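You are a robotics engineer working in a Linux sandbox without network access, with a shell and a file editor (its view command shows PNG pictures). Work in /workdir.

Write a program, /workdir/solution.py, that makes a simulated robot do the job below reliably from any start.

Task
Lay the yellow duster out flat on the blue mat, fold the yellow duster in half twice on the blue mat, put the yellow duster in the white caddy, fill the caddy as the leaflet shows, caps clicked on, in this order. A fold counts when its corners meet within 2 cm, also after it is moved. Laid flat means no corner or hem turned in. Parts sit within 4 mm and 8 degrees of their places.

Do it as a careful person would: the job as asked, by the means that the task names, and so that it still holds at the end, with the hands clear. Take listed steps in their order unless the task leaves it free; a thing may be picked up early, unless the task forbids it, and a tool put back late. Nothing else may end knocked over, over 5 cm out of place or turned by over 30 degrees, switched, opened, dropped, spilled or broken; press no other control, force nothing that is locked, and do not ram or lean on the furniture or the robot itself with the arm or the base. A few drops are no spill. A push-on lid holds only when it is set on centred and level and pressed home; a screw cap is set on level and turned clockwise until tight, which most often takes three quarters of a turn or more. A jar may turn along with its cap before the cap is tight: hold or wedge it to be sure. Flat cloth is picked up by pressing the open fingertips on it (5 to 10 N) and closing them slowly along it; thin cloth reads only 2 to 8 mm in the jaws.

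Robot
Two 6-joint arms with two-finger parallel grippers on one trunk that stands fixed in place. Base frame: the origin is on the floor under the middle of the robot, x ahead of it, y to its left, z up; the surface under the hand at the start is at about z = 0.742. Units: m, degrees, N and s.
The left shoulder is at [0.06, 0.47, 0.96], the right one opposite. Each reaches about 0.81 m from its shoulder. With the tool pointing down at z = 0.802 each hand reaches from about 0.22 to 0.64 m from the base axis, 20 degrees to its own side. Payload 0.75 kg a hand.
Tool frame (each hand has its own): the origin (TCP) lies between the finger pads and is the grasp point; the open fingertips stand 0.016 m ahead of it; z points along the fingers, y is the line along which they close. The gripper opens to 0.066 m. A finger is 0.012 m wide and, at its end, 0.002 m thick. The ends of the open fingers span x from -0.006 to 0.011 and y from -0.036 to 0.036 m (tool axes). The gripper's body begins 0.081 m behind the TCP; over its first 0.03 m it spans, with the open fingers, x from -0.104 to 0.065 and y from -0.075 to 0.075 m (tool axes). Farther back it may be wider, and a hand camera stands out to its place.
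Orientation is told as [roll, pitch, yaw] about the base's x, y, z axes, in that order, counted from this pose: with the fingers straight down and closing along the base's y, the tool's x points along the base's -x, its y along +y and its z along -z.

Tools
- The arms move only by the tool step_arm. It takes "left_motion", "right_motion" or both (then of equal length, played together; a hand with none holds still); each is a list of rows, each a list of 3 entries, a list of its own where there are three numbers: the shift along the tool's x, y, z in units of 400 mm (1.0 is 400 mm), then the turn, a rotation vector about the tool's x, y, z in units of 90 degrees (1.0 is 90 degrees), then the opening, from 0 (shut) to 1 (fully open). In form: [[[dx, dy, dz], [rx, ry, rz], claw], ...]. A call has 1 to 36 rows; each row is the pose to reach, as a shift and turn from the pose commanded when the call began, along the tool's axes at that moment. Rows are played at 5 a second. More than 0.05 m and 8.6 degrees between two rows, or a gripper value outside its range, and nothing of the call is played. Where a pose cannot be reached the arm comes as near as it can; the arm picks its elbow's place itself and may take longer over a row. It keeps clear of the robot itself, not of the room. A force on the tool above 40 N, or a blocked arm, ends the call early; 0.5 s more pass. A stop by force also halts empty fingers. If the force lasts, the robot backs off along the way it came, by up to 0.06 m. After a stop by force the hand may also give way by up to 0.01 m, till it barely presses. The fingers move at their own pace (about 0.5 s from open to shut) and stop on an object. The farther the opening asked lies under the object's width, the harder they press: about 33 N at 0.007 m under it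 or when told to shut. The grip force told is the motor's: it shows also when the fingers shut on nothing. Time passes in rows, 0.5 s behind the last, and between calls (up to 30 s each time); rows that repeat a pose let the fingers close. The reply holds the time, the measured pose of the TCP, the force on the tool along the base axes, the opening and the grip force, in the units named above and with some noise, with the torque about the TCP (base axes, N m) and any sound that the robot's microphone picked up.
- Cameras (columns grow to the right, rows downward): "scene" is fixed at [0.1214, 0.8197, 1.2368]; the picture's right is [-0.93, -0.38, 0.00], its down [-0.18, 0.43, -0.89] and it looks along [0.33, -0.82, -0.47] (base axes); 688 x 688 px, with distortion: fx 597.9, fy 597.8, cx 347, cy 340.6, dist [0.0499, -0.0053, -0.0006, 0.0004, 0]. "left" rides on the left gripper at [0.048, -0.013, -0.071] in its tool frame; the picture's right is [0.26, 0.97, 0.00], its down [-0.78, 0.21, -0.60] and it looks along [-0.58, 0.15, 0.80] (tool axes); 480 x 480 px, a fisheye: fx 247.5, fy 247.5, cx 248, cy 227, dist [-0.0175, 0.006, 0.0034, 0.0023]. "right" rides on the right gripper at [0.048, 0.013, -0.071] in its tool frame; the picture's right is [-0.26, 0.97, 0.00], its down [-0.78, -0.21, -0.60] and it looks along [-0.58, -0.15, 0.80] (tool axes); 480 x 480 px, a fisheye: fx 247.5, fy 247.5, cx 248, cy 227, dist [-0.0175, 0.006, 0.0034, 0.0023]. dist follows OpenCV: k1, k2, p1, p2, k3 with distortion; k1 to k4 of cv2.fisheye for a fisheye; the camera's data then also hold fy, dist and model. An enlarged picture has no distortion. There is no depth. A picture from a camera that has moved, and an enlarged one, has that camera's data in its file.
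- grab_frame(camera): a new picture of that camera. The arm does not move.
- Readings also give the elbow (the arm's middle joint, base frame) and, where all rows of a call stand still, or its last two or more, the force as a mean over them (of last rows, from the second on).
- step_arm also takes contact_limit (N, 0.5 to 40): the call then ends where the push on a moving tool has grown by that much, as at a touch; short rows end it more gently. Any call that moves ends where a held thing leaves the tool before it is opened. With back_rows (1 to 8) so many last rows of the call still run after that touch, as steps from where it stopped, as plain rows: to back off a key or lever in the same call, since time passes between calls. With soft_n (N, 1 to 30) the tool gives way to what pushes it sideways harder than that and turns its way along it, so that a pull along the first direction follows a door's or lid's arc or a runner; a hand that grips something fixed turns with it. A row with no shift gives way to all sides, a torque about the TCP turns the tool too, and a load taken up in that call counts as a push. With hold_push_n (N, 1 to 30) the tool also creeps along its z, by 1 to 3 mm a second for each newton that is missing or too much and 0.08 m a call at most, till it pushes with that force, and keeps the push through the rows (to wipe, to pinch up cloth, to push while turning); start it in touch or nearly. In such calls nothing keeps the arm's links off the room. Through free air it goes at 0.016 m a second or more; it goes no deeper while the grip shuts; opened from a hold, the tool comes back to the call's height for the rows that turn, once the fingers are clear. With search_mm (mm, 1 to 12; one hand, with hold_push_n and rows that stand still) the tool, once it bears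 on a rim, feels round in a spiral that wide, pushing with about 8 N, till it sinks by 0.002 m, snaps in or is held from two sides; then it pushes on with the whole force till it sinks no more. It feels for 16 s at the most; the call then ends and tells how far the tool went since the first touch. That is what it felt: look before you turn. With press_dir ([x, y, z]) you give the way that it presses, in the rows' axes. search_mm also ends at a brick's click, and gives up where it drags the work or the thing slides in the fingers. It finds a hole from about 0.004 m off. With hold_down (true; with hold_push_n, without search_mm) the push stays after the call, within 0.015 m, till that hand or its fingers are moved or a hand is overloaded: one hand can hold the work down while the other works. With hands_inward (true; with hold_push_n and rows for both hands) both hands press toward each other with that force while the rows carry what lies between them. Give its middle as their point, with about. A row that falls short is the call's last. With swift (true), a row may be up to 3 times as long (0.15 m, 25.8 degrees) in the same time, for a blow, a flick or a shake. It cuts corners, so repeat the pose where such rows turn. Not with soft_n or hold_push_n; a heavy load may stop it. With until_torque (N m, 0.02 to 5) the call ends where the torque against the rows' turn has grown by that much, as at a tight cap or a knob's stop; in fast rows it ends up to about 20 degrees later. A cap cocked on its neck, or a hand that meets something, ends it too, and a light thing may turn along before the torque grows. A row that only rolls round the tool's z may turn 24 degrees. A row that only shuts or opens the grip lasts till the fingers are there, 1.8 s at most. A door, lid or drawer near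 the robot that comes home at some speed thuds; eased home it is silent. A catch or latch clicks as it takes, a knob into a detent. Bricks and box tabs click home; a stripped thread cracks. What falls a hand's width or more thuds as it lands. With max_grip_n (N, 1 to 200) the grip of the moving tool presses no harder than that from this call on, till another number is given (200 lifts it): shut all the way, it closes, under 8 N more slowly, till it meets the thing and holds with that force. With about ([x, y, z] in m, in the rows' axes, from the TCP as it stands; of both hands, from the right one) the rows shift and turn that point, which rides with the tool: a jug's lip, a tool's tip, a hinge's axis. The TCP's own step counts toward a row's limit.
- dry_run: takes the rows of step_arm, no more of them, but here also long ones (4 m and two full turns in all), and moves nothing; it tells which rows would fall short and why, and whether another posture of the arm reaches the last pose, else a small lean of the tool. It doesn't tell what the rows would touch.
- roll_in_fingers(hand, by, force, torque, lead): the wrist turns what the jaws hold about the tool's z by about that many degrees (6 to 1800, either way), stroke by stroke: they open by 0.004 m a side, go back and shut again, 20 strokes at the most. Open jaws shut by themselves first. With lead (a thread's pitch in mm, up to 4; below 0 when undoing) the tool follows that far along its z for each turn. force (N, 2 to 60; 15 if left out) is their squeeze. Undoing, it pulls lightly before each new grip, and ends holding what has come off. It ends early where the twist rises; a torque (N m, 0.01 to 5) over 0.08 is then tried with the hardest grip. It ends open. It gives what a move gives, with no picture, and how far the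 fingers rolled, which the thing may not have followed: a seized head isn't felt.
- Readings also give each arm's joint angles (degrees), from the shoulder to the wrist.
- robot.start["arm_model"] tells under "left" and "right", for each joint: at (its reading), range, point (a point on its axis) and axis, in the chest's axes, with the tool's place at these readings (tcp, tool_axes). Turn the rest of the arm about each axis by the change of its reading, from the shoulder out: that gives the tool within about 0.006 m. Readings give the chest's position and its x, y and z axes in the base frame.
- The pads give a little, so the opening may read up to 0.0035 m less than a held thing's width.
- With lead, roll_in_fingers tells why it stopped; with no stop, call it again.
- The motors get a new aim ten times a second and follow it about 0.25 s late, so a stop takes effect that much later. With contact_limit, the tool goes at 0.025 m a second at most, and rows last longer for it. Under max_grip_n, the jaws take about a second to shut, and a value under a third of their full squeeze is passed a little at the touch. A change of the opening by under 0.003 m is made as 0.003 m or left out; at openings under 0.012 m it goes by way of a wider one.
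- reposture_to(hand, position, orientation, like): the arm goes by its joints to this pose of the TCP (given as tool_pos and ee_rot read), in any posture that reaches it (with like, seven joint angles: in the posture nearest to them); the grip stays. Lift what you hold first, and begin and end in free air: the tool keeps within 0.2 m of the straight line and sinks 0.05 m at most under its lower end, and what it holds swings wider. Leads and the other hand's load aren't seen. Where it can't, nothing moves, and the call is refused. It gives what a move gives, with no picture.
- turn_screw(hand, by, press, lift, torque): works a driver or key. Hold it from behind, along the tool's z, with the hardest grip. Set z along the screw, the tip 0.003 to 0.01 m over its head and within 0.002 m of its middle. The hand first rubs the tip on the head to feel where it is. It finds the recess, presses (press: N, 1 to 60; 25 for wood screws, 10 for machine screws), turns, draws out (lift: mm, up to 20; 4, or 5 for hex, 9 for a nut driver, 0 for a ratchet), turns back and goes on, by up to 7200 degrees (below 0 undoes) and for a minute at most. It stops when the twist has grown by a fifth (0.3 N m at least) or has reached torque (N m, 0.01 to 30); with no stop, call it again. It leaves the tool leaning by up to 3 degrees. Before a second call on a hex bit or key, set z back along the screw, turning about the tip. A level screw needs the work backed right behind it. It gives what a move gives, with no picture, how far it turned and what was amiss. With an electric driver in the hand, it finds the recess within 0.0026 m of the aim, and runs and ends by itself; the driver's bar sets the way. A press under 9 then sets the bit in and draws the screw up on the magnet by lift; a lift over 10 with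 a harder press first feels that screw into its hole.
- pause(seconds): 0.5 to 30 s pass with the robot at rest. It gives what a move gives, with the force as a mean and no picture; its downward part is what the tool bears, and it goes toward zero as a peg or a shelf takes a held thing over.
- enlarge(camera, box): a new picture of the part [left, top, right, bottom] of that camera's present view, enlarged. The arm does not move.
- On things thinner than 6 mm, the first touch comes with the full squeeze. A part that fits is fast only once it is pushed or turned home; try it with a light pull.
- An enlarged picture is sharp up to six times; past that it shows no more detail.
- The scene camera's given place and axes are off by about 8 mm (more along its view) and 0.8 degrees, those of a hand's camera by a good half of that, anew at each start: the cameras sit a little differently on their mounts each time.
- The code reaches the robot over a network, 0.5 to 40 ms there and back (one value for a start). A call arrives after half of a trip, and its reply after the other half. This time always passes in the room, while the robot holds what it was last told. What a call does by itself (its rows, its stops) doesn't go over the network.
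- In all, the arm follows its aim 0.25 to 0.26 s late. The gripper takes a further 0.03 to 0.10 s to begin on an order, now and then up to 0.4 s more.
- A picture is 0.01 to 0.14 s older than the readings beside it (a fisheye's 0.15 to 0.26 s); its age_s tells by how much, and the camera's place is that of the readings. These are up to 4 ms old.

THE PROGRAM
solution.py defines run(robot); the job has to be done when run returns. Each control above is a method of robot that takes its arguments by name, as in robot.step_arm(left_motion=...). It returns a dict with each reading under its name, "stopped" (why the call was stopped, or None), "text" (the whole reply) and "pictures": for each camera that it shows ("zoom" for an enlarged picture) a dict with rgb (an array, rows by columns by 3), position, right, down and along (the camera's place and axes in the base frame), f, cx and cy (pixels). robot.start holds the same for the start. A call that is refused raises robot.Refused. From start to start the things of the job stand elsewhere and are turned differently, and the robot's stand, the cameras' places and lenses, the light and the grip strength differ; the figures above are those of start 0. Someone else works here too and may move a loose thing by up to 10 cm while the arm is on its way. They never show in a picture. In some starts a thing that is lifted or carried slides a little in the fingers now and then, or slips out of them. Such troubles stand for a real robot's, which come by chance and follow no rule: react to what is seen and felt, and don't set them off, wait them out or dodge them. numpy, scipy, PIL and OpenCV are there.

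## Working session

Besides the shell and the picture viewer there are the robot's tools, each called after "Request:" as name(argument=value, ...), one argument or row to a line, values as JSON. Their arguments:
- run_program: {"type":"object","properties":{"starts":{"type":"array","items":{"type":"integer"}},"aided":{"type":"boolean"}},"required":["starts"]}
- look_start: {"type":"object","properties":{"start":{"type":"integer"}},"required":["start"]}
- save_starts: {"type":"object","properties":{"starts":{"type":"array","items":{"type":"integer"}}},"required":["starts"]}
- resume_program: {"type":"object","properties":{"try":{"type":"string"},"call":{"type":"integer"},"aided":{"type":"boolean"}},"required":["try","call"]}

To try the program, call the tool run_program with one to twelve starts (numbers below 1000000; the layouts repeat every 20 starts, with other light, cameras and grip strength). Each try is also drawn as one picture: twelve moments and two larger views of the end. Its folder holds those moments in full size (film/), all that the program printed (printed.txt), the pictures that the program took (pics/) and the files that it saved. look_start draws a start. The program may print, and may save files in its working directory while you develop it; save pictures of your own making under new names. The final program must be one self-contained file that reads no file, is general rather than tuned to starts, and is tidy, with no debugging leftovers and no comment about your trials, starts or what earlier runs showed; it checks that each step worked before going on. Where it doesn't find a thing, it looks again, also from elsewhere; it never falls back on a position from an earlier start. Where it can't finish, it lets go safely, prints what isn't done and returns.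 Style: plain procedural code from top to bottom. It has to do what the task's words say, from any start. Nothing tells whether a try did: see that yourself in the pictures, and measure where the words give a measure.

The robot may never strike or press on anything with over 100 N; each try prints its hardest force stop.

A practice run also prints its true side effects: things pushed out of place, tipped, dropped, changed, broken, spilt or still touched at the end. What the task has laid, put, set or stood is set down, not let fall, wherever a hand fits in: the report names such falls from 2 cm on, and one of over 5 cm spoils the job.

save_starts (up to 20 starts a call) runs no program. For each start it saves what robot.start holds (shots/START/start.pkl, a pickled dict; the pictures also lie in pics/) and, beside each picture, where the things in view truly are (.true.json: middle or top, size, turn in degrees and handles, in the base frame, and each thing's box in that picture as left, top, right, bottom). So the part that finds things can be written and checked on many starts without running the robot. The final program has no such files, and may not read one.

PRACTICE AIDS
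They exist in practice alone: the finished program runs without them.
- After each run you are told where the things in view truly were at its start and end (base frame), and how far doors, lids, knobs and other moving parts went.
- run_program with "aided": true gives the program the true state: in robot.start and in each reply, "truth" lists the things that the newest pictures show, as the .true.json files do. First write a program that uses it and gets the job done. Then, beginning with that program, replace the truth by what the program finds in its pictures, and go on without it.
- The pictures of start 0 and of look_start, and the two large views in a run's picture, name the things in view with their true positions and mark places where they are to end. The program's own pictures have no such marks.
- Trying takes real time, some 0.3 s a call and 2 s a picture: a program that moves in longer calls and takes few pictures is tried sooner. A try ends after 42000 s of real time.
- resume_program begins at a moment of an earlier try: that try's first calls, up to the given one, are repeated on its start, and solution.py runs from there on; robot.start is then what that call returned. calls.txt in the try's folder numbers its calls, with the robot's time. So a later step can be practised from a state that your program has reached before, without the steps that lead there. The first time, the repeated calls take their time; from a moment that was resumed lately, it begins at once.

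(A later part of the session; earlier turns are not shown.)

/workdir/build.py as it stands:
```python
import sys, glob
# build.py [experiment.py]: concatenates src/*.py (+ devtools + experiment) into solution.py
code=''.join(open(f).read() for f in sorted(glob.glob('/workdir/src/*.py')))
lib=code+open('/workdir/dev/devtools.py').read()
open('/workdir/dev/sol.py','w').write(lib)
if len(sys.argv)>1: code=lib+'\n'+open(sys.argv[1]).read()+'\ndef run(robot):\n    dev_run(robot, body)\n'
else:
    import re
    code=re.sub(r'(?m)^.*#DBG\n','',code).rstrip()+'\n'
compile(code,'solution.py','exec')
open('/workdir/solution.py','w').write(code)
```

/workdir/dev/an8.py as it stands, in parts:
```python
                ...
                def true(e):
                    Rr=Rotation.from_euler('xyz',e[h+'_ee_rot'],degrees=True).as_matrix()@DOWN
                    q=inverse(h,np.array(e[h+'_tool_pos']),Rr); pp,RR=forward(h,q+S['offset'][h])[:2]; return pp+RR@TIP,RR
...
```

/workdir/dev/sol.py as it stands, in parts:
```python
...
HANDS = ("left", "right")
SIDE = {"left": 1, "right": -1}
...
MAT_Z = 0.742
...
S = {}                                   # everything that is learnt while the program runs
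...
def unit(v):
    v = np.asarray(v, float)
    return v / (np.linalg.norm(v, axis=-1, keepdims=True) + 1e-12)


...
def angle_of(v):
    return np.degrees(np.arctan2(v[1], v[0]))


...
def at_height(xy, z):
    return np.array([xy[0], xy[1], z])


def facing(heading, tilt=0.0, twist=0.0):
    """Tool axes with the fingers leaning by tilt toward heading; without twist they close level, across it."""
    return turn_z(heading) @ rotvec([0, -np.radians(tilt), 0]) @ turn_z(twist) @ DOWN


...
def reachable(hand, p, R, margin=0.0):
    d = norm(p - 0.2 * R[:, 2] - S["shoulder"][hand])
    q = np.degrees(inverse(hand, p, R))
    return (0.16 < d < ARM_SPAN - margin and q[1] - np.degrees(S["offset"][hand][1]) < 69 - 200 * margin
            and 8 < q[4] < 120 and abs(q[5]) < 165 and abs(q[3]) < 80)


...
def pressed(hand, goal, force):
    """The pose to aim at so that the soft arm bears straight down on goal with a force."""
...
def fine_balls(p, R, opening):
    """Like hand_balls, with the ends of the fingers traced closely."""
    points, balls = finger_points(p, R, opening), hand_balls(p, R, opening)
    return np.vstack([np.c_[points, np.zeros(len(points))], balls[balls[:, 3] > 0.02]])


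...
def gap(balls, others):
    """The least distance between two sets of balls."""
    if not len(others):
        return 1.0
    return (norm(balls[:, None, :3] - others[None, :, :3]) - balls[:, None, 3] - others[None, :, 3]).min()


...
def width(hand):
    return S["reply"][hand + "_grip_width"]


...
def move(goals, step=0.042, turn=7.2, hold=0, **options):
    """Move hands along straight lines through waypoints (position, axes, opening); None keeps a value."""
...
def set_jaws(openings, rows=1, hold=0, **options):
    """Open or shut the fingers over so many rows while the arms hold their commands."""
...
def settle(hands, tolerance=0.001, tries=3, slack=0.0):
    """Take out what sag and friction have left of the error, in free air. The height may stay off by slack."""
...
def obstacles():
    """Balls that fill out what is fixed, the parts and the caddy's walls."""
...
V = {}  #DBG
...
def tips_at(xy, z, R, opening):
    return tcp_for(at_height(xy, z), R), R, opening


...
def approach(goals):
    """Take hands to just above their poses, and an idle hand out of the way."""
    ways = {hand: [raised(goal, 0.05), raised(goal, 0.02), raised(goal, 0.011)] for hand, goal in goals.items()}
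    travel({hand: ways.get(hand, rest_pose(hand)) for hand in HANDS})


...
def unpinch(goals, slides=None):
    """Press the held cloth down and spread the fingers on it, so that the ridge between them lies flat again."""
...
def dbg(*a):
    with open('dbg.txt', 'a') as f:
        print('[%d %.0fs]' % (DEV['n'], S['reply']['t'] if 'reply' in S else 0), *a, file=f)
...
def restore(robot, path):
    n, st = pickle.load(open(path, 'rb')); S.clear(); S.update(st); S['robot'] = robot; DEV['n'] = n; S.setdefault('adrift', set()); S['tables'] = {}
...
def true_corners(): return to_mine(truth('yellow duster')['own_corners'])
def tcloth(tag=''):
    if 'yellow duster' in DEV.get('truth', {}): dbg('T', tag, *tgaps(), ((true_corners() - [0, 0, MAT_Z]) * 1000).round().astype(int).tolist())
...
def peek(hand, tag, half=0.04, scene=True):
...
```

```bash
cd /workdir && for d in runs/035_*; do echo == $d; awk '/T FOLD1/{f=1} f' $d/dbg.txt | grep -E "nip|T |hang|MISS|LOST" | cut -c1-170 | head -14; done | head -120
```

```text
== runs/035_start4087
[147 238s] T FOLD1 0.5 [17, 318, 7, 317, 322, 313] [[273, -27, 1], [277, -11, 6], [595, -13, 3], [590, -17, 1]]
[147 238s] CHECKPOINT f1 147
[156 252s] T pushed 0.48 [27, 299, 6, 317, 317, 299] [[273, -27, 1], [291, -8, 6], [590, -11, 4], [590, -17, 2]]
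[160 262s] nip ('l', 36, -91, 0.0017, 17.6, [-5.0, 4.0, -9.0]) ('r', 18, 89, 0.0023, 17.7, [1.0, -2.0, -6.0])
[163 264s] T both 0.45 [23, 268, 25, 307, 286, 290] [[278, -32, 1], [295, -20, 10], [563, -11, 4], [585, -23, 1]]
[165 267s] T hang 0.1 [80, 40, 78, 20, 64, 99] [[292, -82, 1], [242, -23, 23], [282, -24, 25], [309, -93, 1]]
[166 271s] T down 0.28 [76, 19, 108, 22, 94, 92] [[317, -94, 1], [355, -29, 6], [369, -17, 4], [325, -115, 1]]
[171 276s] T FOLD2 0.29 [76, 19, 108, 22, 94, 91] [[317, -94, 1], [354, -29, 7], [369, -17, 4], [325, -115, 1]]
[171 276s] CHECKPOINT f2 171
[177 289s] nip ('r', 18, -38, 0.0033, 18.1, [-4.0, -4.0, -7.0])
[178 291s] T lifted 0.27 [78, 17, 89, 22, 74, 91] [[317, -95, 1], [353, -39, 41], [355, -36, 24], [325, -116, 1]]
[179 295s] T over 0.14 [291, 17, 278, 46, 275, 292] [[404, -205, 0], [498, -248, 272], [494, -251, 256], [426, -164, 1]]
[181 298s] T down 0.23 [189, 17, 251, 70, 189, 251] [[388, -202, 12], [362, -386, 44], [359, -388, 27], [434, -149, 1]]
[188 306s] T TRAY 0.24 [189, 12, 251, 68, 191, 250] [[388, -203, 12], [352, -388, 23], [355, -391, 12], [433, -152, 1]]
== runs/035_start4108
[126 212s] T FOLD1 0.49 [310, 16, 319, 1, 319, 310] [[591, -21, 2], [281, -13, 1], [272, -26, 1], [591, -22, 1]]
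[126 212s] CHECKPOINT f1 126
[135 225s] T pushed 0.48 [285, 30, 318, 6, 312, 291] [[585, -21, 2], [300, -13, 1], [273, -25, 1], [591, -22, 1]]
[141 236s] nip ('l', 27, -91, 0.0053, 27.0, [-5.0, 5.0, -10.0]) ('r', 30, 89, 0.0026, 17.6, [1.0, -3.0, -6.0])
[144 239s] T both 0.4 [240, 9, 248, 4, 247, 240] [[561, -27, 3], [322, -13, 3], [315, -8, 1], [562, -24, 1]]
[146 242s] T hang 0.12 [79, 15, 35, 44, 77, 41] [[320, -46, 25], [250, -22, 54], [256, -10, 48], [283, -22, 30]]
[147 246s] T down 0.24 [35, 14, 20, 28, 47, 10] [[373, -48, 1], [377, -14, 7], [379, -1, 3], [381, -21, 1]]
[152 251s] T FOLD2 0.26 [35, 14, 20, 29, 48, 10] [[373, -49, 1], [376, -14, 6], [379, -1, 3], [381, -21, 1]]
[152 251s] CHECKPOINT f2 152
[158 264s] nip ('r', 18, -48, 0.0032, 16.5, [2.0, -2.0, -5.0])
[159 266s] T lifted 0.23 [63, 8, 48, 34, 64, 50] [[373, -49, 1], [383, -11, 50], [381, -4, 46], [388, -18, 1]]
[160 270s] T over 0.13 [288, 11, 284, 48, 285, 287] [[438, -250, 14], [496, -338, 282], [488, -344, 278], [462, -289, 1]]
[162 274s] T down 0.26 [278, 11, 228, 60, 285, 222] [[449, -211, 9], [369, -473, 51], [360, -479, 47], [422, -264, 1]]
[171 284s] T TRAY 0.28 [272, 10, 225, 53, 277, 220] [[442, -217, 4], [349, -473, 15], [342, -476, 9], [415, -263, 1]]
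== runs/035_start4122
[170 276s] T FOLD1 0.5 [315, 11, 317, 16, 315, 317] [[268, 24, 5], [583, 10, 11], [583, 14, 1], [267, 40, 2]]
[170 276s] CHECKPOINT f1 170
[179 289s] T pushed 0.49 [313, 10, 317, 17, 313, 317] [[270, 23, 4], [583, 10, 10], [583, 14, 1], [267, 40, 3]]
[183 299s] nip ('l', 27, -94, 0.0056, 18.2, [-4.0, 2.0, -7.0]) ('r', 27, 86, 0.0021, 17.7, [-5.0, -3.0, -9.0])
[186 301s] T both 0.46 [233, 40, 308, 53, 268, 276] [[310, 7, 3], [543, 2, 9], [577, 20, 1], [269, 42, 4]]
[188 304s] T hang 0.16 [28, 200, 77, 153, 221, 137] [[252, -83, 40], [278, -73, 39], [365, 103, 1], [305, 55, 1]]
[189 308s] T down 0.33 [10, 190, 66, 181, 197, 175] [[386, -90, 6], [388, -82, 1], [368, 106, 1], [315, 75, 26]]
[194 312s] T FOLD2 0.36 [10, 190, 67, 184, 198, 177] [[387, -91, 4], [388, -82, 1], [368, 106, 1], [314, 76, 27]]
[194 312s] CHECKPOINT f2 194
== runs/035_start4144
[205 340s] T FOLD1 0.51 [23, 316, 17, 318, 332, 301] [[308, -25, 3], [325, -12, 11], [640, -28, 6], [626, -20, 2]]
[205 340s] CHECKPOINT f1 205
[213 352s] T pushed 0.5 [38, 295, 13, 318, 328, 284] [[308, -25, 3], [342, -10, 11], [636, -27, 7], [626, -20, 2]]
[217 363s] nip ('l', 42, -88, 0.0075, 16.1, [-5.0, 6.0, -11.0]) ('r', 18, 92, 0.0032, 17.7, [-1.0, -5.0, -8.0])
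[220 366s] T both 0.43 [25, 256, 26, 257, 277, 235] [[329, -30, 3], [350, -19, 11], [606, -23, 3], [585, -7, 2]]
[222 370s] T hang 0.1 [31, 65, 39, 30, 52, 29] [[236, -24, 12], [229, -20, 42], [284, -43, 16], [257, -20, 33]]
[223 373s] T down 0.26 [29, 33, 28, 32, 30, 14] [[350, -27, 2], [376, -20, 13], [369, -50, 1], [382, -25, 1]]
[228 379s] T FOLD2 0.27 [28, 32, 28, 32, 30, 14] [[350, -28, 3], [375, -20, 12], [370, -50, 1], [382, -25, 1]]
[228 379s] CHECKPOINT f2 228
[234 393s] nip ('r', 18, -36, 0.0035, 17.1, [-2.0, -3.0, -5.0])
[235 394s] T lifted 0.24 [17, 26, 10, 43, 43, 27] [[351, -34, 39], [357, -41, 25], [371, -50, 5], [369, -41, 1]]
[236 399s] T over 0.13 [18, 292, 45, 289, 307, 274] [[546, -244, 283], [552, -242, 266], [464, -153, 2], [488, -192, 5]]
[238 402s] T down 0.32 [17, 244, 49, 206, 248, 201] [[406, -387, 46], [412, -386, 30], [449, -147, 1], [463, -194, 1]]
[246 413s] T TRAY 0.34 [18, 240, 49, 214, 256, 199] [[400, -398, 12], [397, -381, 7], [449, -147, 1], [463, -194, 1]]
== runs/035_start4161
[183 288s] T FOLD1 0.49 [15, 316, 8, 318, 315, 320] [[676, 49, 1], [677, 52, 16], [361, 58, 1], [358, 65, 2]]
[183 288s] CHECKPOINT f1 183
[192 301s] T pushed 0.49 [14, 298, 19, 318, 302, 315] [[676, 50, 3], [672, 53, 16], [374, 54, 1], [358, 64, 1]]
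[198 312s] nip ('l', 18, -92, 0.0051, 15.3, [-4.0, 1.0, -6.0]) ('r', 40, 58, 0.0, 16.6, [0.0, -10.0, -12.0])
[204 320s] nip ('r', 40, 58, 0.0, 19.5, [6.0, -16.0, -19.0])
[204 320s] MISSED
[211 327s] T FOLD2 0.47 [19, 290, 10, 295, 288, 297] [[667, 48, 1], [668, 60, 16], [378, 56, 1], [371, 63, 1]]
[211 327s] CHECKPOINT f2 211
== runs/035_start4183
[114 183s] T FOLD1 0.51 [315, 19, 318, 5, 321, 312] [[679, -43, 1], [364, -38, 1], [358, -56, 1], [676, -39, 1]]
[114 183s] CHECKPOINT f1 114
[123 195s] T pushed 0.49 [302, 29, 318, 4, 320, 300] [[678, -43, 1], [376, -33, 1], [358, -56, 1], [676, -39, 1]]
[129 206s] nip ('l', 38, -59, 0.0021, 16.1, [1.0, 13.0, -13.0]) ('r', 18, 91, 0.0, 15.1, [-3.0, -1.0, -9.0])
[135 215s] nip ('r', 18, 91, 0.0023, 16.0, [-7.0, -3.0, -12.0])
[138 217s] T both 0.45 [231, 75, 307, 14, 294, 243] [[657, -52, 4], [428, -24, 1], [363, -62, 1], [670, -49, 1]]
[140 221s] T hang 0.12 [46, 148, 36, 109, 104, 154] [[278, -27, 34], [251, 1, 58], [322, -113, -4], [354, -98, 1]]
[141 224s] T down 0.33 [27, 226, 94, 106, 200, 132] [[396, -10, 1], [414, 10, 1], [310, -191, 2], [350, -106, 1]]
[148 231s] T FOLD2 0.35 [27, 227, 92, 109, 201, 135] [[396, -10, 1], [414, 10, 1], [309, -191, 3], [348, -108, 1]]
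[148 231s] CHECKPOINT f2 148
== runs/035_start4206
[228 379s] T FOLD1 0.51 [6, 318, 18, 312, 322, 308] [[626, -15, 2], [622, -20, 1], [304, -28, 1], [314, -18, 12]]
[228 379s] CHECKPOINT f1 228
[237 392s] T pushed 0.49 [6, 318, 25, 300, 319, 299] [[623, -14, 2], [622, -20, 1], [304, -28, 1], [323, -15, 12]]
[243 404s] nip ('l', 30, -89, 0.0024, 23.7, [-6.0, 4.0, -12.0]) ('r', 27, 91, 0.0, 15.6, [-1.0, -3.0, -6.0])
[249 412s] nip ('r', 27, 91, 0.0052, 23.6, [-4.0, -2.0, -10.0])
[252 415s] T both 0.45 [26, 296, 49, 233, 278, 252] [[588, -13, 2], [607, -30, 9], [310, -31, 1], [355, -11, 9]]
[254 418s] T hang 0.15 [193, 75, 134, 38, 127, 205] [[280, 3, 43], [378, -158, 2], [321, -110, 1], [244, -10, 47]]
[255 422s] T down 0.3 [165, 74, 185, 16, 199, 152] [[391, 6, 6], [378, -158, 1], [306, -174, 1], [385, -7, 12]]
[262 430s] T FOLD2 0.34 [165, 75, 185, 16, 200, 152] [[391, 6, 6], [378, -158, 1], [305, -174, 1], [385, -7, 12]]
[262 430s] CHECKPOINT f2 262
== runs/035_start4238
== runs/035_start4240
[132 218s] T FOLD1 0.5 [7, 316, 19, 316, 323, 310] [[594, -12, 5], [588, -15, 3], [272, -29, 1], [278, -12, 7]]
[132 218s] CHECKPOINT f1 132
[141 231s] T pushed 0.48 [4, 316, 28, 300, 318, 299] [[589, -11, 4], [588, -15, 3], [272, -29, 1], [289, -8, 8]]
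[145 242s] nip ('l', 42, -90, 0.0053, 16.0, [-4.0, 4.0, -11.0]) ('r', 18, 90, 0.0027, 17.5, [-2.0, -2.0, -6.0])
[148 244s] T both 0.4 [6, 244, 5, 245, 248, 241] [[562, -13, 4], [558, -8, 3], [314, -4, 1], [317, -2, 5]]
[150 248s] T hang 0.11 [15, 21, 47, 67, 35, 57] [[293, -17, 35], [283, -6, 36], [271, 5, 50], [227, -11, 46]]
[151 251s] T down 0.24 [13, 15, 20, 17, 28, 12] [[383, -25, 1], [382, -12, 1], [381, 3, 1], [372, -14, 7]]
[156 257s] T FOLD2 0.25 [12, 15, 20, 18, 27, 13] [[383, -24, 1], [382, -12, 1], [381, 3, 1], [371, -13, 8]]
[156 257s] CHECKPOINT f2 156
[162 269s] nip ('r', 18, -45, 0.0061, 16.8, [-3.0, -4.0, -8.0])
[163 271s] T lifted 0.22 [10, 10, 21, 10, 20, 12] [[384, -24, 1], [385, -14, 2], [387, -4, 1], [378, -21, 9]]
[164 276s] T over 0.12 [10, 26, 38, 38, 17, 42] [[288, -434, 111], [289, -441, 104], [285, -423, 123], [286, -455, 143]]
[166 279s] T down 0.21 [15, 21, 30, 24, 8, 25] [[367, -393, 4], [370, -408, 4], [360, -389, 4], [384, -397, 21]]
[173 287s] T TRAY 0.22 [15, 22, 29, 21, 10, 22] [[373, -391, 4], [375, -406, 4], [364, -387, 4], [387, -395, 19]]
== runs/035_start4273
[142 229s] T FOLD1 0.92 [289, 317, 294, 316, 437, 424] [[606, 151, 1], [317, 163, 5], [292, -153, 7], [586, -164, 1]]
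[142 229s] CHECKPOINT f1 142
== runs/035_start4285
[120 201s] T FOLD1 0.49 [5, 318, 18, 310, 316, 313] [[586, 13, 4], [588, 16, 1], [270, 11, 1], [276, 11, 18]]
[120 201s] CHECKPOINT f1 120
[128 213s] T pushed 0.49 [13, 318, 27, 290, 308, 300] [[578, 8, 3], [588, 16, 2], [270, 11, 1], [289, 8, 20]]
[132 221s] nip ('l', 27, -89, 0.0022, 19.3, [-1.0, 3.0, -5.0]) ('r', 30, 91, 0.0028, 24.2, [-3.0, -4.0, -9.0])
[135 224s] T both 0.42 [6, 261, 21, 243, 256, 249] [[551, 6, 3], [556, 8, 1], [295, 3, 1], [308, 6, 17]]
[137 227s] T hang 0.1 [19, 8, 19, 36, 24, 26] [[284, -61, 24], [270, -73, 22], [262, -71, 22], [249, -59, 30]]
[138 231s] T down 0.23 [9, 6, 19, 20, 13, 22] [[376, -68, 1], [371, -74, 2], [367, -75, 7], [374, -65, 21]]
[143 236s] T FOLD2 0.25 [9, 6, 19, 20, 13, 22] [[376, -68, 1], [371, -74, 2], [367, -75, 7], [374, -65, 21]]
[143 236s] CHECKPOINT f2 143
[148 246s] nip ('r', 35, 44, 0.0031, 20.4, [-5.0, -7.0, -14.0])
[149 247s] T lifted 0.24 [8, 6, 25, 23, 10, 27] [[380, -69, 1], [376, -76, 3], [373, -72, 7], [390, -61, 20]]
[150 252s] T over 0.13 [18, 61, 38, 97, 67, 95] [[318, -301, 60], [304, -310, 54], [294, -350, 99], [303, -363, 133]]
[152 255s] T down 0.22 [61, 68, 40, 64, 60, 87] [[357, -236, 4], [302, -244, 28], [343, -294, 6], [375, -293, 30]]
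[159 263s] T TRAY 0.23 [58, 65, 42, 66, 60, 83] [[361, -231, 4], [310, -242, 30], [347, -289, 4], [379, -289, 31]]
```

```bash
cd /workdir && for n in 013 014 015 016 022 023 024 026; do d=$(ls -d runs/${n}_*); echo == $d; grep -vE "wall|CHECK" $d/dbg.txt | cut -c1-175 | head -14; done; cat dev/old_tent.txt | head -50
```

```text
== runs/013_start403
[131 194s] [[0.357, -0.124], [0.667, -0.131], [0.673, 0.026], [0.348, 0.028]]
[131 194s] poses (27, -44) (24, 46)
[135 203s] pinched 3.8 ('l', 15.5, 0.0018, 17.2) ('r', 15.3, 0.0035, 17.4)
[136 204s] lifted ('l', 0.0018, 17.5) ('r', 0.0032, 18.1)
[136 204s] lifted open 0.46 top 0.793 [[0.653, 0.027, 0.743], [0.349, 0.019, 0.768], [0.348, 0.017, 0.782], [0.652, 0.03, 0.748]]
[136 204s] lean 40 0.016
[138 206s] mid open 0.28 top 0.878 [[0.653, 0.027, 0.743], [0.491, 0.018, 0.86], [0.485, 0.016, 0.872], [0.651, 0.03, 0.748]]
[138 206s] lean 50 0.015
[139 209s] folded (0.0018, array([0.641, 0.011]), array([ 6.5,  8.8, -2.4])) (0.0035, array([ 0.635, -0.114]), array([ 4.1, -9. , -2.2]))
[140 209s] held open 0.2 top 0.787 [[0.653, 0.027, 0.743], [0.635, 0.014, 0.767], [0.624, 0.011, 0.774], [0.652, 0.03, 0.746]]
[149 219s] F2 True [20.0, 16.0, 26.0, 3.0, 26.0, 21.0]
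[149 219s]  open 0.22 top 0.784 [[0.653, 0.027, 0.743], [0.642, 0.012, 0.75], [0.633, 0.021, 0.759], [0.652, 0.03, 0.744]]
== runs/014_start403
[131 194s] [[0.357, -0.124], [0.667, -0.131], [0.673, 0.026], [0.348, 0.028]]
[135 203s] pinched 3.4 ('r', 6.0, 0.0028, 17.6)
[136 204s] lifted ('r', 0.0028, 17.2)
[140 208s] tent open 0.45 top 0.817 [[0.656, 0.012, 0.743], [0.347, 0.003, 0.744], [0.356, 0.008, 0.746], [0.661, 0.007, 0.746]]
[143 210s] tent open 0.36 top 0.857 [[0.654, 0.003, 0.743], [0.355, -0.015, 0.744], [0.362, -0.008, 0.745], [0.657, -0.001, 0.744]]
[143 210s] edge [0.5108 0.026 ] [0.5108 0.027 ]
[143 210s] pose 36 -90
[146 216s] pinched 4.0 ('l', 4.6, 0.0038, 16.9)
[147 217s] lifted ('l', 0.0038, 17.0)
[149 217s] both open 0.33 top 0.858 [[0.645, 0.005, 0.743], [0.369, -0.01, 0.744], [0.389, 0.008, 0.743], [0.628, 0.01, 0.746]]
[149 217s] lean 30 1 0.025
[151 220s] hang open 0.09 top 0.948 [[0.533, 0.014, 0.78], [0.531, 0.014, 0.78], [0.567, 0.04, 0.807], [0.547, 0.012, 0.803]]
[151 220s] lean 30 1 0.029
[152 223s] laid 0.0 (0.0038, [-1.3, 0.6, 2.3]) (0.0028, [0.1, 0.6, 1.2])
== runs/015_start403
[131 194s] [[0.357, -0.124], [0.667, -0.131], [0.673, 0.026], [0.348, 0.028]]
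[134 202s] pinched 3.2 ('r', 7.3, 0.0028, 17.6)
[135 203s] lifted ('r', 0.0028, 17.8)
[139 208s] tent open 0.34 top 0.862 [[0.653, 0.002, 0.743], [0.362, -0.012, 0.744], [0.368, -0.005, 0.744], [0.654, -0.002, 0.744]]
[139 208s] edge [0.5109 0.016 ] [0.5108 0.027 ]
[139 208s] pose 42 -90
[142 210s] miss [ 0.0005  0.0007 -0.0001]
[143 213s] shut 0.0024 16.7
[143 213s]  open 0.3 top 0.864 [[0.653, 0.002, 0.743], [0.37, -0.007, 0.743], [0.387, 0.012, 0.743], [0.653, -0.002, 0.744]]
[145 213s] both open 0.3 top 0.864 [[0.653, 0.002, 0.743], [0.37, -0.007, 0.743], [0.387, 0.012, 0.743], [0.653, -0.002, 0.744]]
[145 213s] lean 30 1 0.019
[147 216s] hang open 0.11 top 0.939 [[0.588, -0.008, 0.743], [0.5, -0.043, 0.743], [0.581, 0.016, 0.801], [0.584, 0.022, 0.78]]
[147 216s] lean 30 1 0.021
[148 219s] laid 0.0 (0.0024, [-1.5, 0.3, 2.6]) (0.0028, [-1.1, 1.1, 1.8])
== runs/016_start403
[131 194s] [[0.357, -0.124], [0.667, -0.131], [0.673, 0.026], [0.348, 0.028]]
[133 197s] edge [0.5107 0.036 ] [0.5108 0.027 ]
[133 197s]  open 0.5 top 0.763 [[0.659, 0.025, 0.743], [0.343, 0.019, 0.745], [0.351, 0.03, 0.744], [0.669, 0.025, 0.748]]
[136 201s] dragged [-0.0046 -0.0019 -0.005 ]
[138 203s] edge [0.5108 0.0285]
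[138 203s]  open 0.51 top 0.763 [[0.659, 0.024, 0.743], [0.343, 0.019, 0.744], [0.357, 0.033, 0.743], [0.668, 0.025, 0.748]]
[138 203s] poses (24, -90) (27, 90)
[142 211s] pinched 3.1 ('l', 5.5, 0.0024, 17.5) ('r', 5.0, 0.0024, 17.5)
[143 212s] lifted ('l', 0.0024, 17.2) ('r', 0.0024, 17.7)
[144 212s] both open 0.48 top 0.782 [[0.657, 0.021, 0.743], [0.348, 0.012, 0.744], [0.374, 0.027, 0.744], [0.648, 0.024, 0.748]]
[144 212s] lean 30 1 0.026
[146 215s] hang open 0.12 top 0.936 [[0.587, -0.021, 0.743], [0.488, -0.089, 0.743], [0.543, 0.033, 0.783], [0.585, 0.031, 0.79]]
[146 215s] lean 30 1 0.044
[147 218s] laid 0.0 (0.0024, [0.6, 1.4, 1.9]) (0.0024, [-0.3, 1.5, 1.2])
== runs/022_start403
[131 194s] [[0.357, -0.124], [0.666, -0.131], [0.674, 0.026], [0.349, 0.029]]
[131 194s] poses [-44.  30.   0.] [46. 27.  0.]
[135 203s] pinched 4.2 ('l', 12.0, 0.0014, 17.4) ('r', 13.2, 0.0035, 17.1)
[136 205s] lifted ('l', 0.0014, 16.8) ('r', 0.0035, 17.0)
[136 205s] lifted open 0.47 top 0.788 [[0.659, 0.023, 0.743], [0.349, 0.0, 0.744], [0.363, 0.011, 0.783], [0.66, 0.023, 0.749]]
[136 205s] left [-44.  30.   0.] [-40  48 170] [0.3643 0.0143] [0.6434 0.0086]
[136 205s] right [46. 27.  0.] [  75   48 -170] [ 0.3716 -0.1094] [ 0.6368 -0.1121]
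[136 205s] gap 0.04232694607892674
[138 208s] mid open 0.28 top 0.878 [[0.659, 0.023, 0.743], [0.472, -0.089, 0.747], [0.498, 0.021, 0.866], [0.66, 0.023, 0.749]]
[140 212s] folded (0.0018, array([0.643, 0.009]), array([ 4.3,  6.3, -0.2])) (0.0035, array([ 0.637, -0.112]), array([ 3.1, -6.2, -0.9]))
[141 212s] held open 0.23 top 0.8 [[0.659, 0.023, 0.743], [0.546, -0.08, 0.783], [0.629, 0.016, 0.772], [0.66, 0.023, 0.749]]
[150 225s] F2 True [176.0, 186.0, 36.0, 5.0, 36.0, 176.0]
[150 225s]  open 0.27 top 0.778 [[0.659, 0.023, 0.743], [0.531, -0.096, 0.762], [0.688, 0.001, 0.743], [0.66, 0.023, 0.748]]
== runs/023_start403
[131 194s] [[0.357, -0.124], [0.667, -0.131], [0.673, 0.026], [0.348, 0.028]]
[131 194s] poses [-44.  30.   0.] [46. 27.  0.]
[135 203s] pinched 4.1 ('l', 7.5, 0.0028, 17.3) ('r', 12.4, 0.0077, 19.2)
[136 204s] lifted ('l', 0.0028, 18.3) ('r', 0.0077, 19.4)
[136 204s] lifted open 0.44 top 0.797 [[0.647, 0.026, 0.743], [0.364, 0.007, 0.766], [0.363, 0.008, 0.795], [0.646, 0.03, 0.749]]
[136 204s] left [-44.  30.   0.] [-50  46 170] [0.3693 0.008 ] [0.6271 0.0045]
[136 204s] right [46. 27.  0.] [  75   46 -170] [ 0.3772 -0.1036] [ 0.6223 -0.1068]
[136 204s] gap 0.030225301130463407
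[139 206s] up open 0.41 top 0.812 [[0.646, 0.026, 0.743], [0.393, 0.006, 0.784], [0.394, 0.012, 0.812], [0.645, 0.029, 0.749]]
[141 210s] mid open 0.3 top 0.874 [[0.646, 0.026, 0.743], [0.489, -0.006, 0.855], [0.484, 0.02, 0.87], [0.645, 0.029, 0.749]]
[143 213s] folded (0.0028, array([0.627, 0.004]), array([6.3, 7.1, 1.4])) (0.0032, array([ 0.622, -0.107]), array([ 1.8, -5.7, -2.9]))
[144 213s] held open 0.23 top 0.808 [[0.646, 0.026, 0.743], [0.621, -0.002, 0.778], [0.606, 0.02, 0.783], [0.645, 0.029, 0.749]]
[153 222s] F2 True [51.0, 53.0, 41.0, 5.0, 37.0, 51.0]
[153 222s]  open 0.26 top 0.783 [[0.646, 0.026, 0.743], [0.643, -0.005, 0.783], [0.677, 0.005, 0.743], [0.645, 0.03, 0.746]]
== runs/024_start403
[131 194s] [[0.357, -0.124], [0.667, -0.131], [0.673, 0.026], [0.348, 0.028]]
[133 197s] edge [0.5108 0.0335] [0.5108 0.027 ]
[133 197s]  open 0.5 top 0.763 [[0.659, 0.025, 0.743], [0.343, 0.019, 0.745], [0.351, 0.03, 0.744], [0.669, 0.025, 0.748]]
[136 202s] dragged [-0.0023 -0.0184 -0.0049]
[138 204s] edge [0.5108 0.028 ]
[138 204s]  open 0.5 top 0.763 [[0.659, 0.024, 0.743], [0.343, 0.019, 0.744], [0.361, 0.034, 0.743], [0.663, 0.024, 0.757]]
[138 204s] poses (27, -90) (27, 90)
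[142 213s] pinched 3.3 ('l', 10.6, 0.0, 25.4) ('r', 5.5, 0.0088, 16.2)
[146 219s] pinched 3.1 ('l', 11.9, 0.0, 20.7)
[146 219s] lifted ('l', 0.0, 20.7) ('r', 0.0088, 15.9)
[153 224s] F2 False [315.0, 16.0, 305.0, 7.0, 301.0, 319.0]
[153 224s]  open 0.48 top 0.763 [[0.659, 0.024, 0.743], [0.344, 0.015, 0.744], [0.358, 0.022, 0.745], [0.663, 0.022, 0.749]]
== runs/026_start403
[131 194s] [[0.357, -0.124], [0.666, -0.131], [0.674, 0.026], [0.348, 0.029]]
[131 194s] push -89.7516080793107 -0.766044443118978
[133 197s] edge [0.5109 0.0343] [0.5109 0.0273]
[133 197s]  open 0.5 top 0.763 [[0.659, 0.025, 0.743], [0.343, 0.019, 0.745], [0.351, 0.03, 0.744], [0.669, 0.025, 0.748]]
[136 203s] dragged [-0.0037 -0.001  -0.0031]
[138 205s] edge [0.5109 0.0293]
[138 205s]  open 0.5 top 0.766 [[0.659, 0.024, 0.743], [0.343, 0.019, 0.744], [0.361, 0.032, 0.743], [0.662, 0.025, 0.751]]
[138 205s] poses (27, -90) (30, 90)
[142 214s] pinched 3.4 ('l', 9.2, 0.007, 18.0) ('r', 10.5, 0.0042, 18.3)
[143 215s] lifted ('l', 0.007, 18.3) ('r', 0.0042, 18.3)
[145 216s] both open 0.42 top 0.811 [[0.637, 0.028, 0.743], [0.377, 0.026, 0.744], [0.382, 0.03, 0.744], [0.642, 0.024, 0.748]]
[145 216s] lean 30 1 0.022
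[147 220s] hang open 0.1 top 0.925 [[0.612, 0.025, 0.767], [0.608, 0.033, 0.77], [0.583, 0.024, 0.774], [0.629, 0.011, 0.766]]
[147 220s] lean 30 1 0.026


# ---------------------------------------------------------------- folding the duster and putting it away


def by_nearness(corners):
    """Near left, near right, far left and far right corner."""
    turns = [np.roll(corners, -i, 0) for i in range(4)]
    near_left, near_right, far_right, far_left = max(turns, key=lambda c: unit(c[2] + c[3] - c[0] - c[1])[0])
    return {"left": near_left, "right": near_right}, {"left": far_left, "right": far_right}


def near_corner_poses(cloth, inset, wider=0.0):
    near, far = by_nearness(cloth["corners"])
    inward = {h: unit(unit(far[h] - near[h]) + unit(near[OTHER[h]] - near[h])) for h in HANDS}
    found = pair_poses({h: corner_options(h, near[h], inward[h], inset, 3, None, wider) for h in HANDS})
    return found and found[1]


def first_fold(cloth):
    """Lift the duster by the middles of its sides, so that it falls in half, and lay it down lengthwise."""
    near, far = by_nearness(cloth["corners"])
    middles = {h: (near[h] + far[h]) / 2 for h in HANDS}
    across = unit(middles["left"] - middles["right"])
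    outer = "right" if S["mat"][0] < 0.54 or S["mat"][1] < 0.05 else "left"
    side, S["ridge"] = SIDE[outer], outer
    found = pair_poses({h: pinch_options(h, middles[h] - SIDE[h] * 0.013 * across, angle_of(across), V['mid'], 20, side * 90) for h in HANDS})
    if not found or not pinch(found[1]):
        return False
    x = S["mat"][0] - MAT_HALF[0] + 0.015 + SIDE_LENGTH / 2
    end = np.array([x, S["mat"][1] + np.clip(side * 0.085 - S["mat"][1], 0.025 - MAT_HALF[1], MAT_HALF[1] - 0.025)])
    start = end - [max(0, x - 0.48), side * 0.19]
    span = held_span()
    hang_up(start, 0.17, 90 - side * 90)
    tcloth('hang')  #DBG
    lay_down(start, end, 0.17, span)
    return True


def second_fold(cloth):
    """Lift the strip by its middle, so that it falls in half, and lay it down toward the robot."""
    near, far = by_nearness(cloth["corners"])
    closed, loose = S["ridge"], OTHER[S["ridge"]]
    middles = {h: (near[h] + far[h]) / 2 for h in HANDS}
    out, across = unit(middles[loose] - middles[closed]), norm(middles[loose] - middles[closed])
    options = pinch_options(closed, middles[closed] + V['c_in'] * out, angle_of(out), V['c_open'], 20)
    if not options or not pinch({closed: options[0][1]}):
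        return False
    here, yaw = grip_of(closed)
    length = across - V['c_in']
```

```bash
cd /workdir && ls runs/036_start4317/pics | tail -30 | tr '\n' ' '; python3 - <<'E'
import cv2,glob,numpy as np
fs=sorted(glob.glob('runs/036_start4317/pics/*zoom*.png'))
print(fs)
ims=[cv2.imread(f) for f in fs]
print([i.shape for i in ims])
sel=[i for i in ims if i.shape[0]>600][-4:]
cv2.imwrite('v/a.png',np.vstack([np.hstack([cv2.resize(i,(800,800),interpolation=cv2.INTER_CUBIC) for i in sel[k:k+2]]) for k in (0,2)]))
E
python3 -c "
import json,glob
f=glob.glob('shots/0/*scene*.true.json')+glob.glob('shots/0/pics/*scene*.true.json');print(f)
for t in json.load(open(f[0])):
    if 'duster' in t['name']: print(t)
"
```

```text
106_zoom.json 106_zoom.png 120_zoom.json 120_zoom.png 121_zoom.json 121_zoom.png 124_zoom.json 124_zoom.png 127_zoom.json 127_zoom.png 129_zoom.json 129_zoom.png 131_zoom.json 131_zoom.png 133_zoom.json 133_zoom.png 135_zoom.json 135_zoom.png 137_zoom.json 137_zoom.png 141_zoom.json 141_zoom.png 143_zoom.json 143_zoom.png 145_zoom.json 145_zoom.png 147_zoom.json 147_zoom.png 148_zoom.json 148_zoom.png ['runs/036_start4317/pics/103_zoom.png', 'runs/036_start4317/pics/105_zoom.png', 'runs/036_start4317/pics/106_zoom.png', 'runs/036_start4317/pics/120_zoom.png', 'runs/036_start4317/pics/121_zoom.png', 'runs/036_start4317/pics/124_zoom.png', 'runs/036_start4317/pics/127_zoom.png', 'runs/036_start4317/pics/129_zoom.png', 'runs/036_start4317/pics/131_zoom.png', 'runs/036_start4317/pics/133_zoom.png', 'runs/036_start4317/pics/135_zoom.png', 'runs/036_start4317/pics/137_zoom.png', 'runs/036_start4317/pics/141_zoom.png', 'runs/036_start4317/pics/143_zoom.png', 'runs/036_start4317/pics/145_zoom.png', 'runs/036_start4317/pics/147_zoom.png', 'runs/036_start4317/pics/148_zoom.png']
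[(480, 480, 3), (480, 480, 3), (480, 480, 3), (480, 480, 3), (480, 480, 3), (480, 480, 3), (480, 480, 3), (480, 480, 3), (480, 480, 3), (480, 480, 3), (480, 480, 3), (688, 688, 3), (688, 688, 3), (688, 688, 3), (688, 688, 3), (480, 480, 3), (480, 480, 3)]
['shots/0/pics/000_scene.true.json']Traceback (most recent call last):
  File "<string>", line 5, in <module>
    if 'duster' in t['name']: print(t)
                   ~^^^^^^^^
TypeError: string indices must be integers, not 'str'
```

View /workdir/v/a.png

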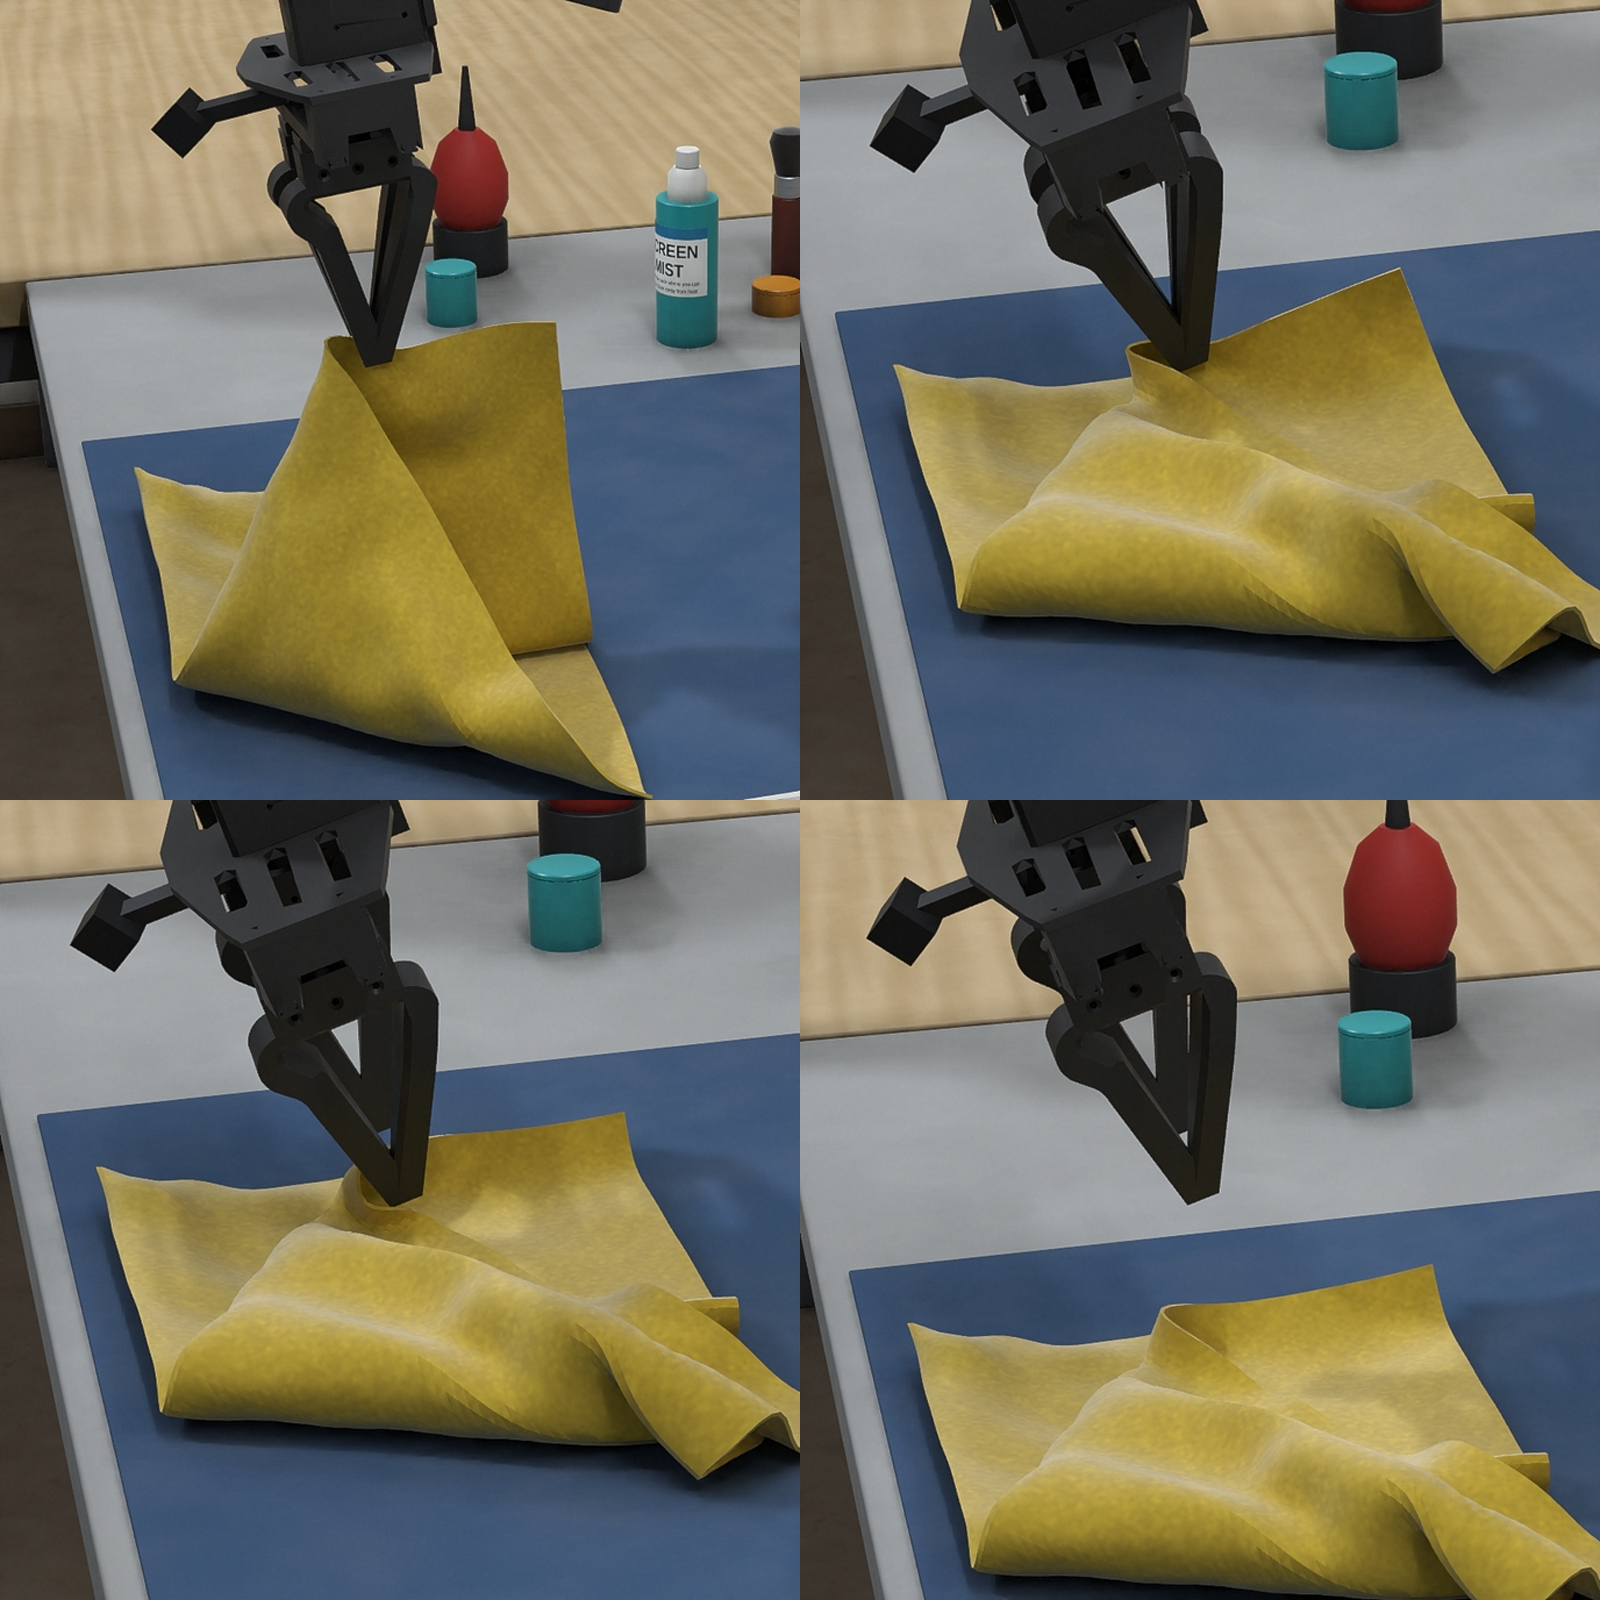

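```bash
cd /workdir && cat >> dev/devtools.py <<'E'
def variant():
    f='/workdir/dev/queue.txt'; lines=open(f).read().strip().split('\n')
    open(f,'w').write('\n'.join(lines[1:] or lines)); dbg('VARIANT',lines[0]); return eval(lines[0])
def saved_cloth(path): return pickle.load(open('/workdir/runs/'+path,'rb'))
E
cat > dev/e13.py <<'E'
def trial(specs):
    """specs: hand -> (xy, ridge heading, opening, tilt, force)"""
    goals={}
    for h,(xy,head,opening,tilt,force) in specs.items():
        R=facing(head,tilt); goals[h]=tips_at(xy,MAT_Z+0.0055*np.sin(np.radians(abs(tilt)))-0.001,R,opening)
        dbg('goal',h,np.round(xy,3),round(head),tilt,reachable(h,*goals[h][:2]),round(gap(fine_balls(*goals[h]),obstacles()),3))
    approach(goals); settle(list(goals),0.002,1)
    move({h:pressed(h,g,specs[h][4]) for h,g in goals.items()},step=0.008)
    for h in goals: peek(h,'pressed '+h)
    for _ in range(2): set_jaws({h:0.0 for h in goals},hold=1,max_grip_n=V['grip'])
    dbg('shut',[(h,width(h),S['reply'][h+'_force'][2]) for h in goals]); tcloth('shut')
    move({h:(at_height(S['aim'][h][0],g[0][2]+0.055),g[1]) for h,g in goals.items()},step=0.02,hold=1)
    for h in goals: peek(h,'lifted '+h,0.07)
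    unpinch(goals); tcloth('back')
def body(robot):
    V.update(peek=1,unp=4,grip=30)
    restore(robot,'/workdir/runs/036_start4317/ck_f1.pkl')
    for name,*args in variant():
        C=true_corners()[:,:2]; left=C[:2]; right=C[2:]
        if name=='N':
            inside,force,tilt,op=args
            n=C.mean(0)
            trial({'right':(n-[inside,0],0 if tilt>=0 else 0,op,tilt,force)})
        if name=='K':
            sp={}
            for h,st,(inset,op,tilt,force) in zip(HANDS,(left,right),args):
                inward=unit([-1,-SIDE[h]]); tip=np.array([st[:,0].max(),SIDE[h]*(SIDE[h]*st[:,1]).max()])
                sp[h]=(tip+inset*inward,angle_of(-inward) if False else V.get('head',{'left':-135,'right':135})[h],op,tilt,force)
            trial(sp)
E
cat > dev/m11.py <<'E'
import sys; sys.path.insert(0,'dev')
from sol import *
import pickle
n,st=pickle.load(open('runs/036_start4317/ck_f1.pkl','rb')); S.update(st); S['tables']={}
for h,xy in (('left',(.435,.068)),('right',(.433,-.207))):
  for head in (-135,45,135,-45):
    print(h,head,[ (t,int(reachable(h,*tips_at(xy,MAT_Z,facing(head,t),.06)[:2])),round(gap(fine_balls(*tips_at(xy,MAT_Z,facing(head,t),.06)),obstacles()),3)) for t in (-25,-10,0,10,25)])
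print([ (t,int(reachable('right',*tips_at((.44,-.07),MAT_Z,facing(0,t),.06)[:2]))) for t in (-25,-10,0,10,25)])
E
python3 build.py dev/e13.py; python3 dev/m11.py
```

```text
left -135 [(-25, 1, np.float64(0.127)), (-10, 1, np.float64(0.153)), (0, 1, np.float64(0.147)), (10, 1, np.float64(0.131)), (25, 1, np.float64(0.11))]
left 45 [(-25, 1, np.float64(0.044)), (-10, 1, np.float64(0.075)), (0, 1, np.float64(0.102)), (10, 1, np.float64(0.13)), (25, 1, np.float64(0.165))]
left 135 [(-25, 0, np.float64(0.127)), (-10, 0, np.float64(0.142)), (0, 0, np.float64(0.14)), (10, 0, np.float64(0.141)), (25, 0, np.float64(0.144))]
left -45 [(-25, 0, np.float64(0.145)), (-10, 1, np.float64(0.141)), (0, 1, np.float64(0.14)), (10, 1, np.float64(0.141)), (25, 1, np.float64(0.146))]
right -135 [(-25, 1, np.float64(-0.001)), (-10, 0, np.float64(0.008)), (0, 0, np.float64(0.013)), (10, 0, np.float64(0.016)), (25, 0, np.float64(0.021))]
right 45 [(-25, 1, np.float64(0.019)), (-10, 1, np.float64(0.015)), (0, 1, np.float64(0.012)), (10, 1, np.float64(0.008)), (25, 1, np.float64(0.0))]
right 135 [(-25, 1, np.float64(0.018)), (-10, 1, np.float64(0.013)), (0, 1, np.float64(0.01)), (10, 1, np.float64(0.007)), (25, 1, np.float64(0.002))]
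right -45 [(-25, 1, np.float64(-0.001)), (-10, 1, np.float64(0.007)), (0, 1, np.float64(0.012)), (10, 1, np.float64(0.016)), (25, 1, np.float64(0.02))]
[(-25, 0), (-10, 1), (0, 1), (10, 1), (25, 1)]
```

```bash
cd /workdir && sed -i "s/V.get('head',{'left':-135,'right':135})/V.get('head',{'left':45,'right':-45})/" dev/e13.py && python3 build.py dev/e13.py && cat > dev/queue.txt <<'E'
[('K',(.028,.066,20,6),(.024,.06,0,6)),('K',(.028,.066,20,6),(.024,.06,0,6)),('N',.02,25,15,.05)]
[('K',(.032,.066,-20,6),(.02,.052,20,6)),('K',(.032,.066,-20,6),(.02,.052,20,6)),('N',.012,15,15,.066)]
E
```

```text
(no output)
```

Request:
resume_program(
  try="036_start4317",
  call=99,
  aided=true,
)

```text
start 4317: the program ran to its end; ended at 211 s after 42 calls; force stops 0; side effects: none; picture: runs/037_start4317/film.png
truly, at the start (base frame, m): yellow duster middle [0.367, 0.277, 0.766], its own corners [[0.42, 0.317, 0.741], [0.464, 0.243, 0.741], [0.327, 0.285, 0.802], [0.314, 0.368, 0.741]], 20% lying open; blue mat top [0.516, -0.04, 0.742], turned -90.0 degrees; white caddy top [0.469, -0.375, 0.745], turned -90.0 degrees; screen mist bottle middle [0.608, 0.233, 0.79], turned -59.0 degrees; swab tube middle [0.736, 0.234, 0.781], turned -174.0 degrees; lens brush middle [0.691, 0.312, 0.783], turned 100.0 degrees; air blower middle [0.528, 0.382, 0.797], turned 180.0 degrees; bottle cap middle [0.498, 0.298, 0.755], turned -40.0 degrees; tube cap middle [0.668, 0.263, 0.747], turned 102.0 degrees
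truly, at the end (base frame, m): yellow duster middle [0.402, -0.071, 0.749], its own corners [[0.455, 0.074, 0.753], [0.475, 0.019, 0.756], [0.488, -0.197, 0.748], [0.467, -0.219, 0.743]], 41% lying open; blue mat top [0.516, -0.04, 0.742], turned -90.0 degrees; white caddy top [0.469, -0.375, 0.745], turned -90.0 degrees; screen mist bottle middle [0.608, 0.233, 0.79], turned -59.0 degrees; swab tube middle [0.736, 0.234, 0.781], turned -174.0 degrees; lens brush middle [0.691, 0.312, 0.783], turned 100.0 degrees; air blower middle [0.528, 0.382, 0.797], turned 180.0 degrees; bottle cap middle [0.498, 0.298, 0.755], turned -40.0 degrees; tube cap middle [0.668, 0.263, 0.747], turned 102.0 degrees; white caddy middle [0.506, -0.375, 0.755], turned -90.0 degrees; cleaning kit leaflet middle [0.859, -0.171, 0.873], turned -89.0 degrees
```

Request:
resume_program(
  try="036_start4317",
  call=99,
  aided=true,
)

```text
start 4317: the program ran to its end; ended at 202 s after 41 calls; force stops 0; side effects: none; picture: runs/038_start4317/film.png
truly, at the start (base frame, m): yellow duster middle [0.367, 0.277, 0.766], its own corners [[0.42, 0.317, 0.741], [0.464, 0.243, 0.741], [0.327, 0.285, 0.802], [0.314, 0.368, 0.741]], 20% lying open; blue mat top [0.516, -0.04, 0.742], turned -90.0 degrees; white caddy top [0.469, -0.375, 0.745], turned -90.0 degrees; screen mist bottle middle [0.608, 0.233, 0.79], turned -59.0 degrees; swab tube middle [0.736, 0.234, 0.781], turned -174.0 degrees; lens brush middle [0.691, 0.312, 0.783], turned 100.0 degrees; air blower middle [0.528, 0.382, 0.797], turned 180.0 degrees; bottle cap middle [0.498, 0.298, 0.755], turned -40.0 degrees; tube cap middle [0.668, 0.263, 0.747], turned 102.0 degrees
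truly, at the end (base frame, m): yellow duster middle [0.401, -0.063, 0.752], its own corners [[0.479, 0.053, 0.745], [0.46, 0.027, 0.744], [0.484, -0.194, 0.753], [0.486, -0.163, 0.743]], 39% lying open; blue mat top [0.516, -0.04, 0.742], turned -90.0 degrees; white caddy top [0.469, -0.375, 0.745], turned -90.0 degrees; screen mist bottle middle [0.608, 0.233, 0.79], turned -59.0 degrees; swab tube middle [0.736, 0.234, 0.781], turned -174.0 degrees; lens brush middle [0.691, 0.312, 0.783], turned 100.0 degrees; air blower middle [0.528, 0.382, 0.797], turned 180.0 degrees; bottle cap middle [0.498, 0.298, 0.755], turned -40.0 degrees; tube cap middle [0.668, 0.263, 0.747], turned 102.0 degrees; white caddy middle [0.506, -0.375, 0.755], turned -90.0 degrees; cleaning kit leaflet middle [0.859, -0.171, 0.873], turned -89.0 degrees
```

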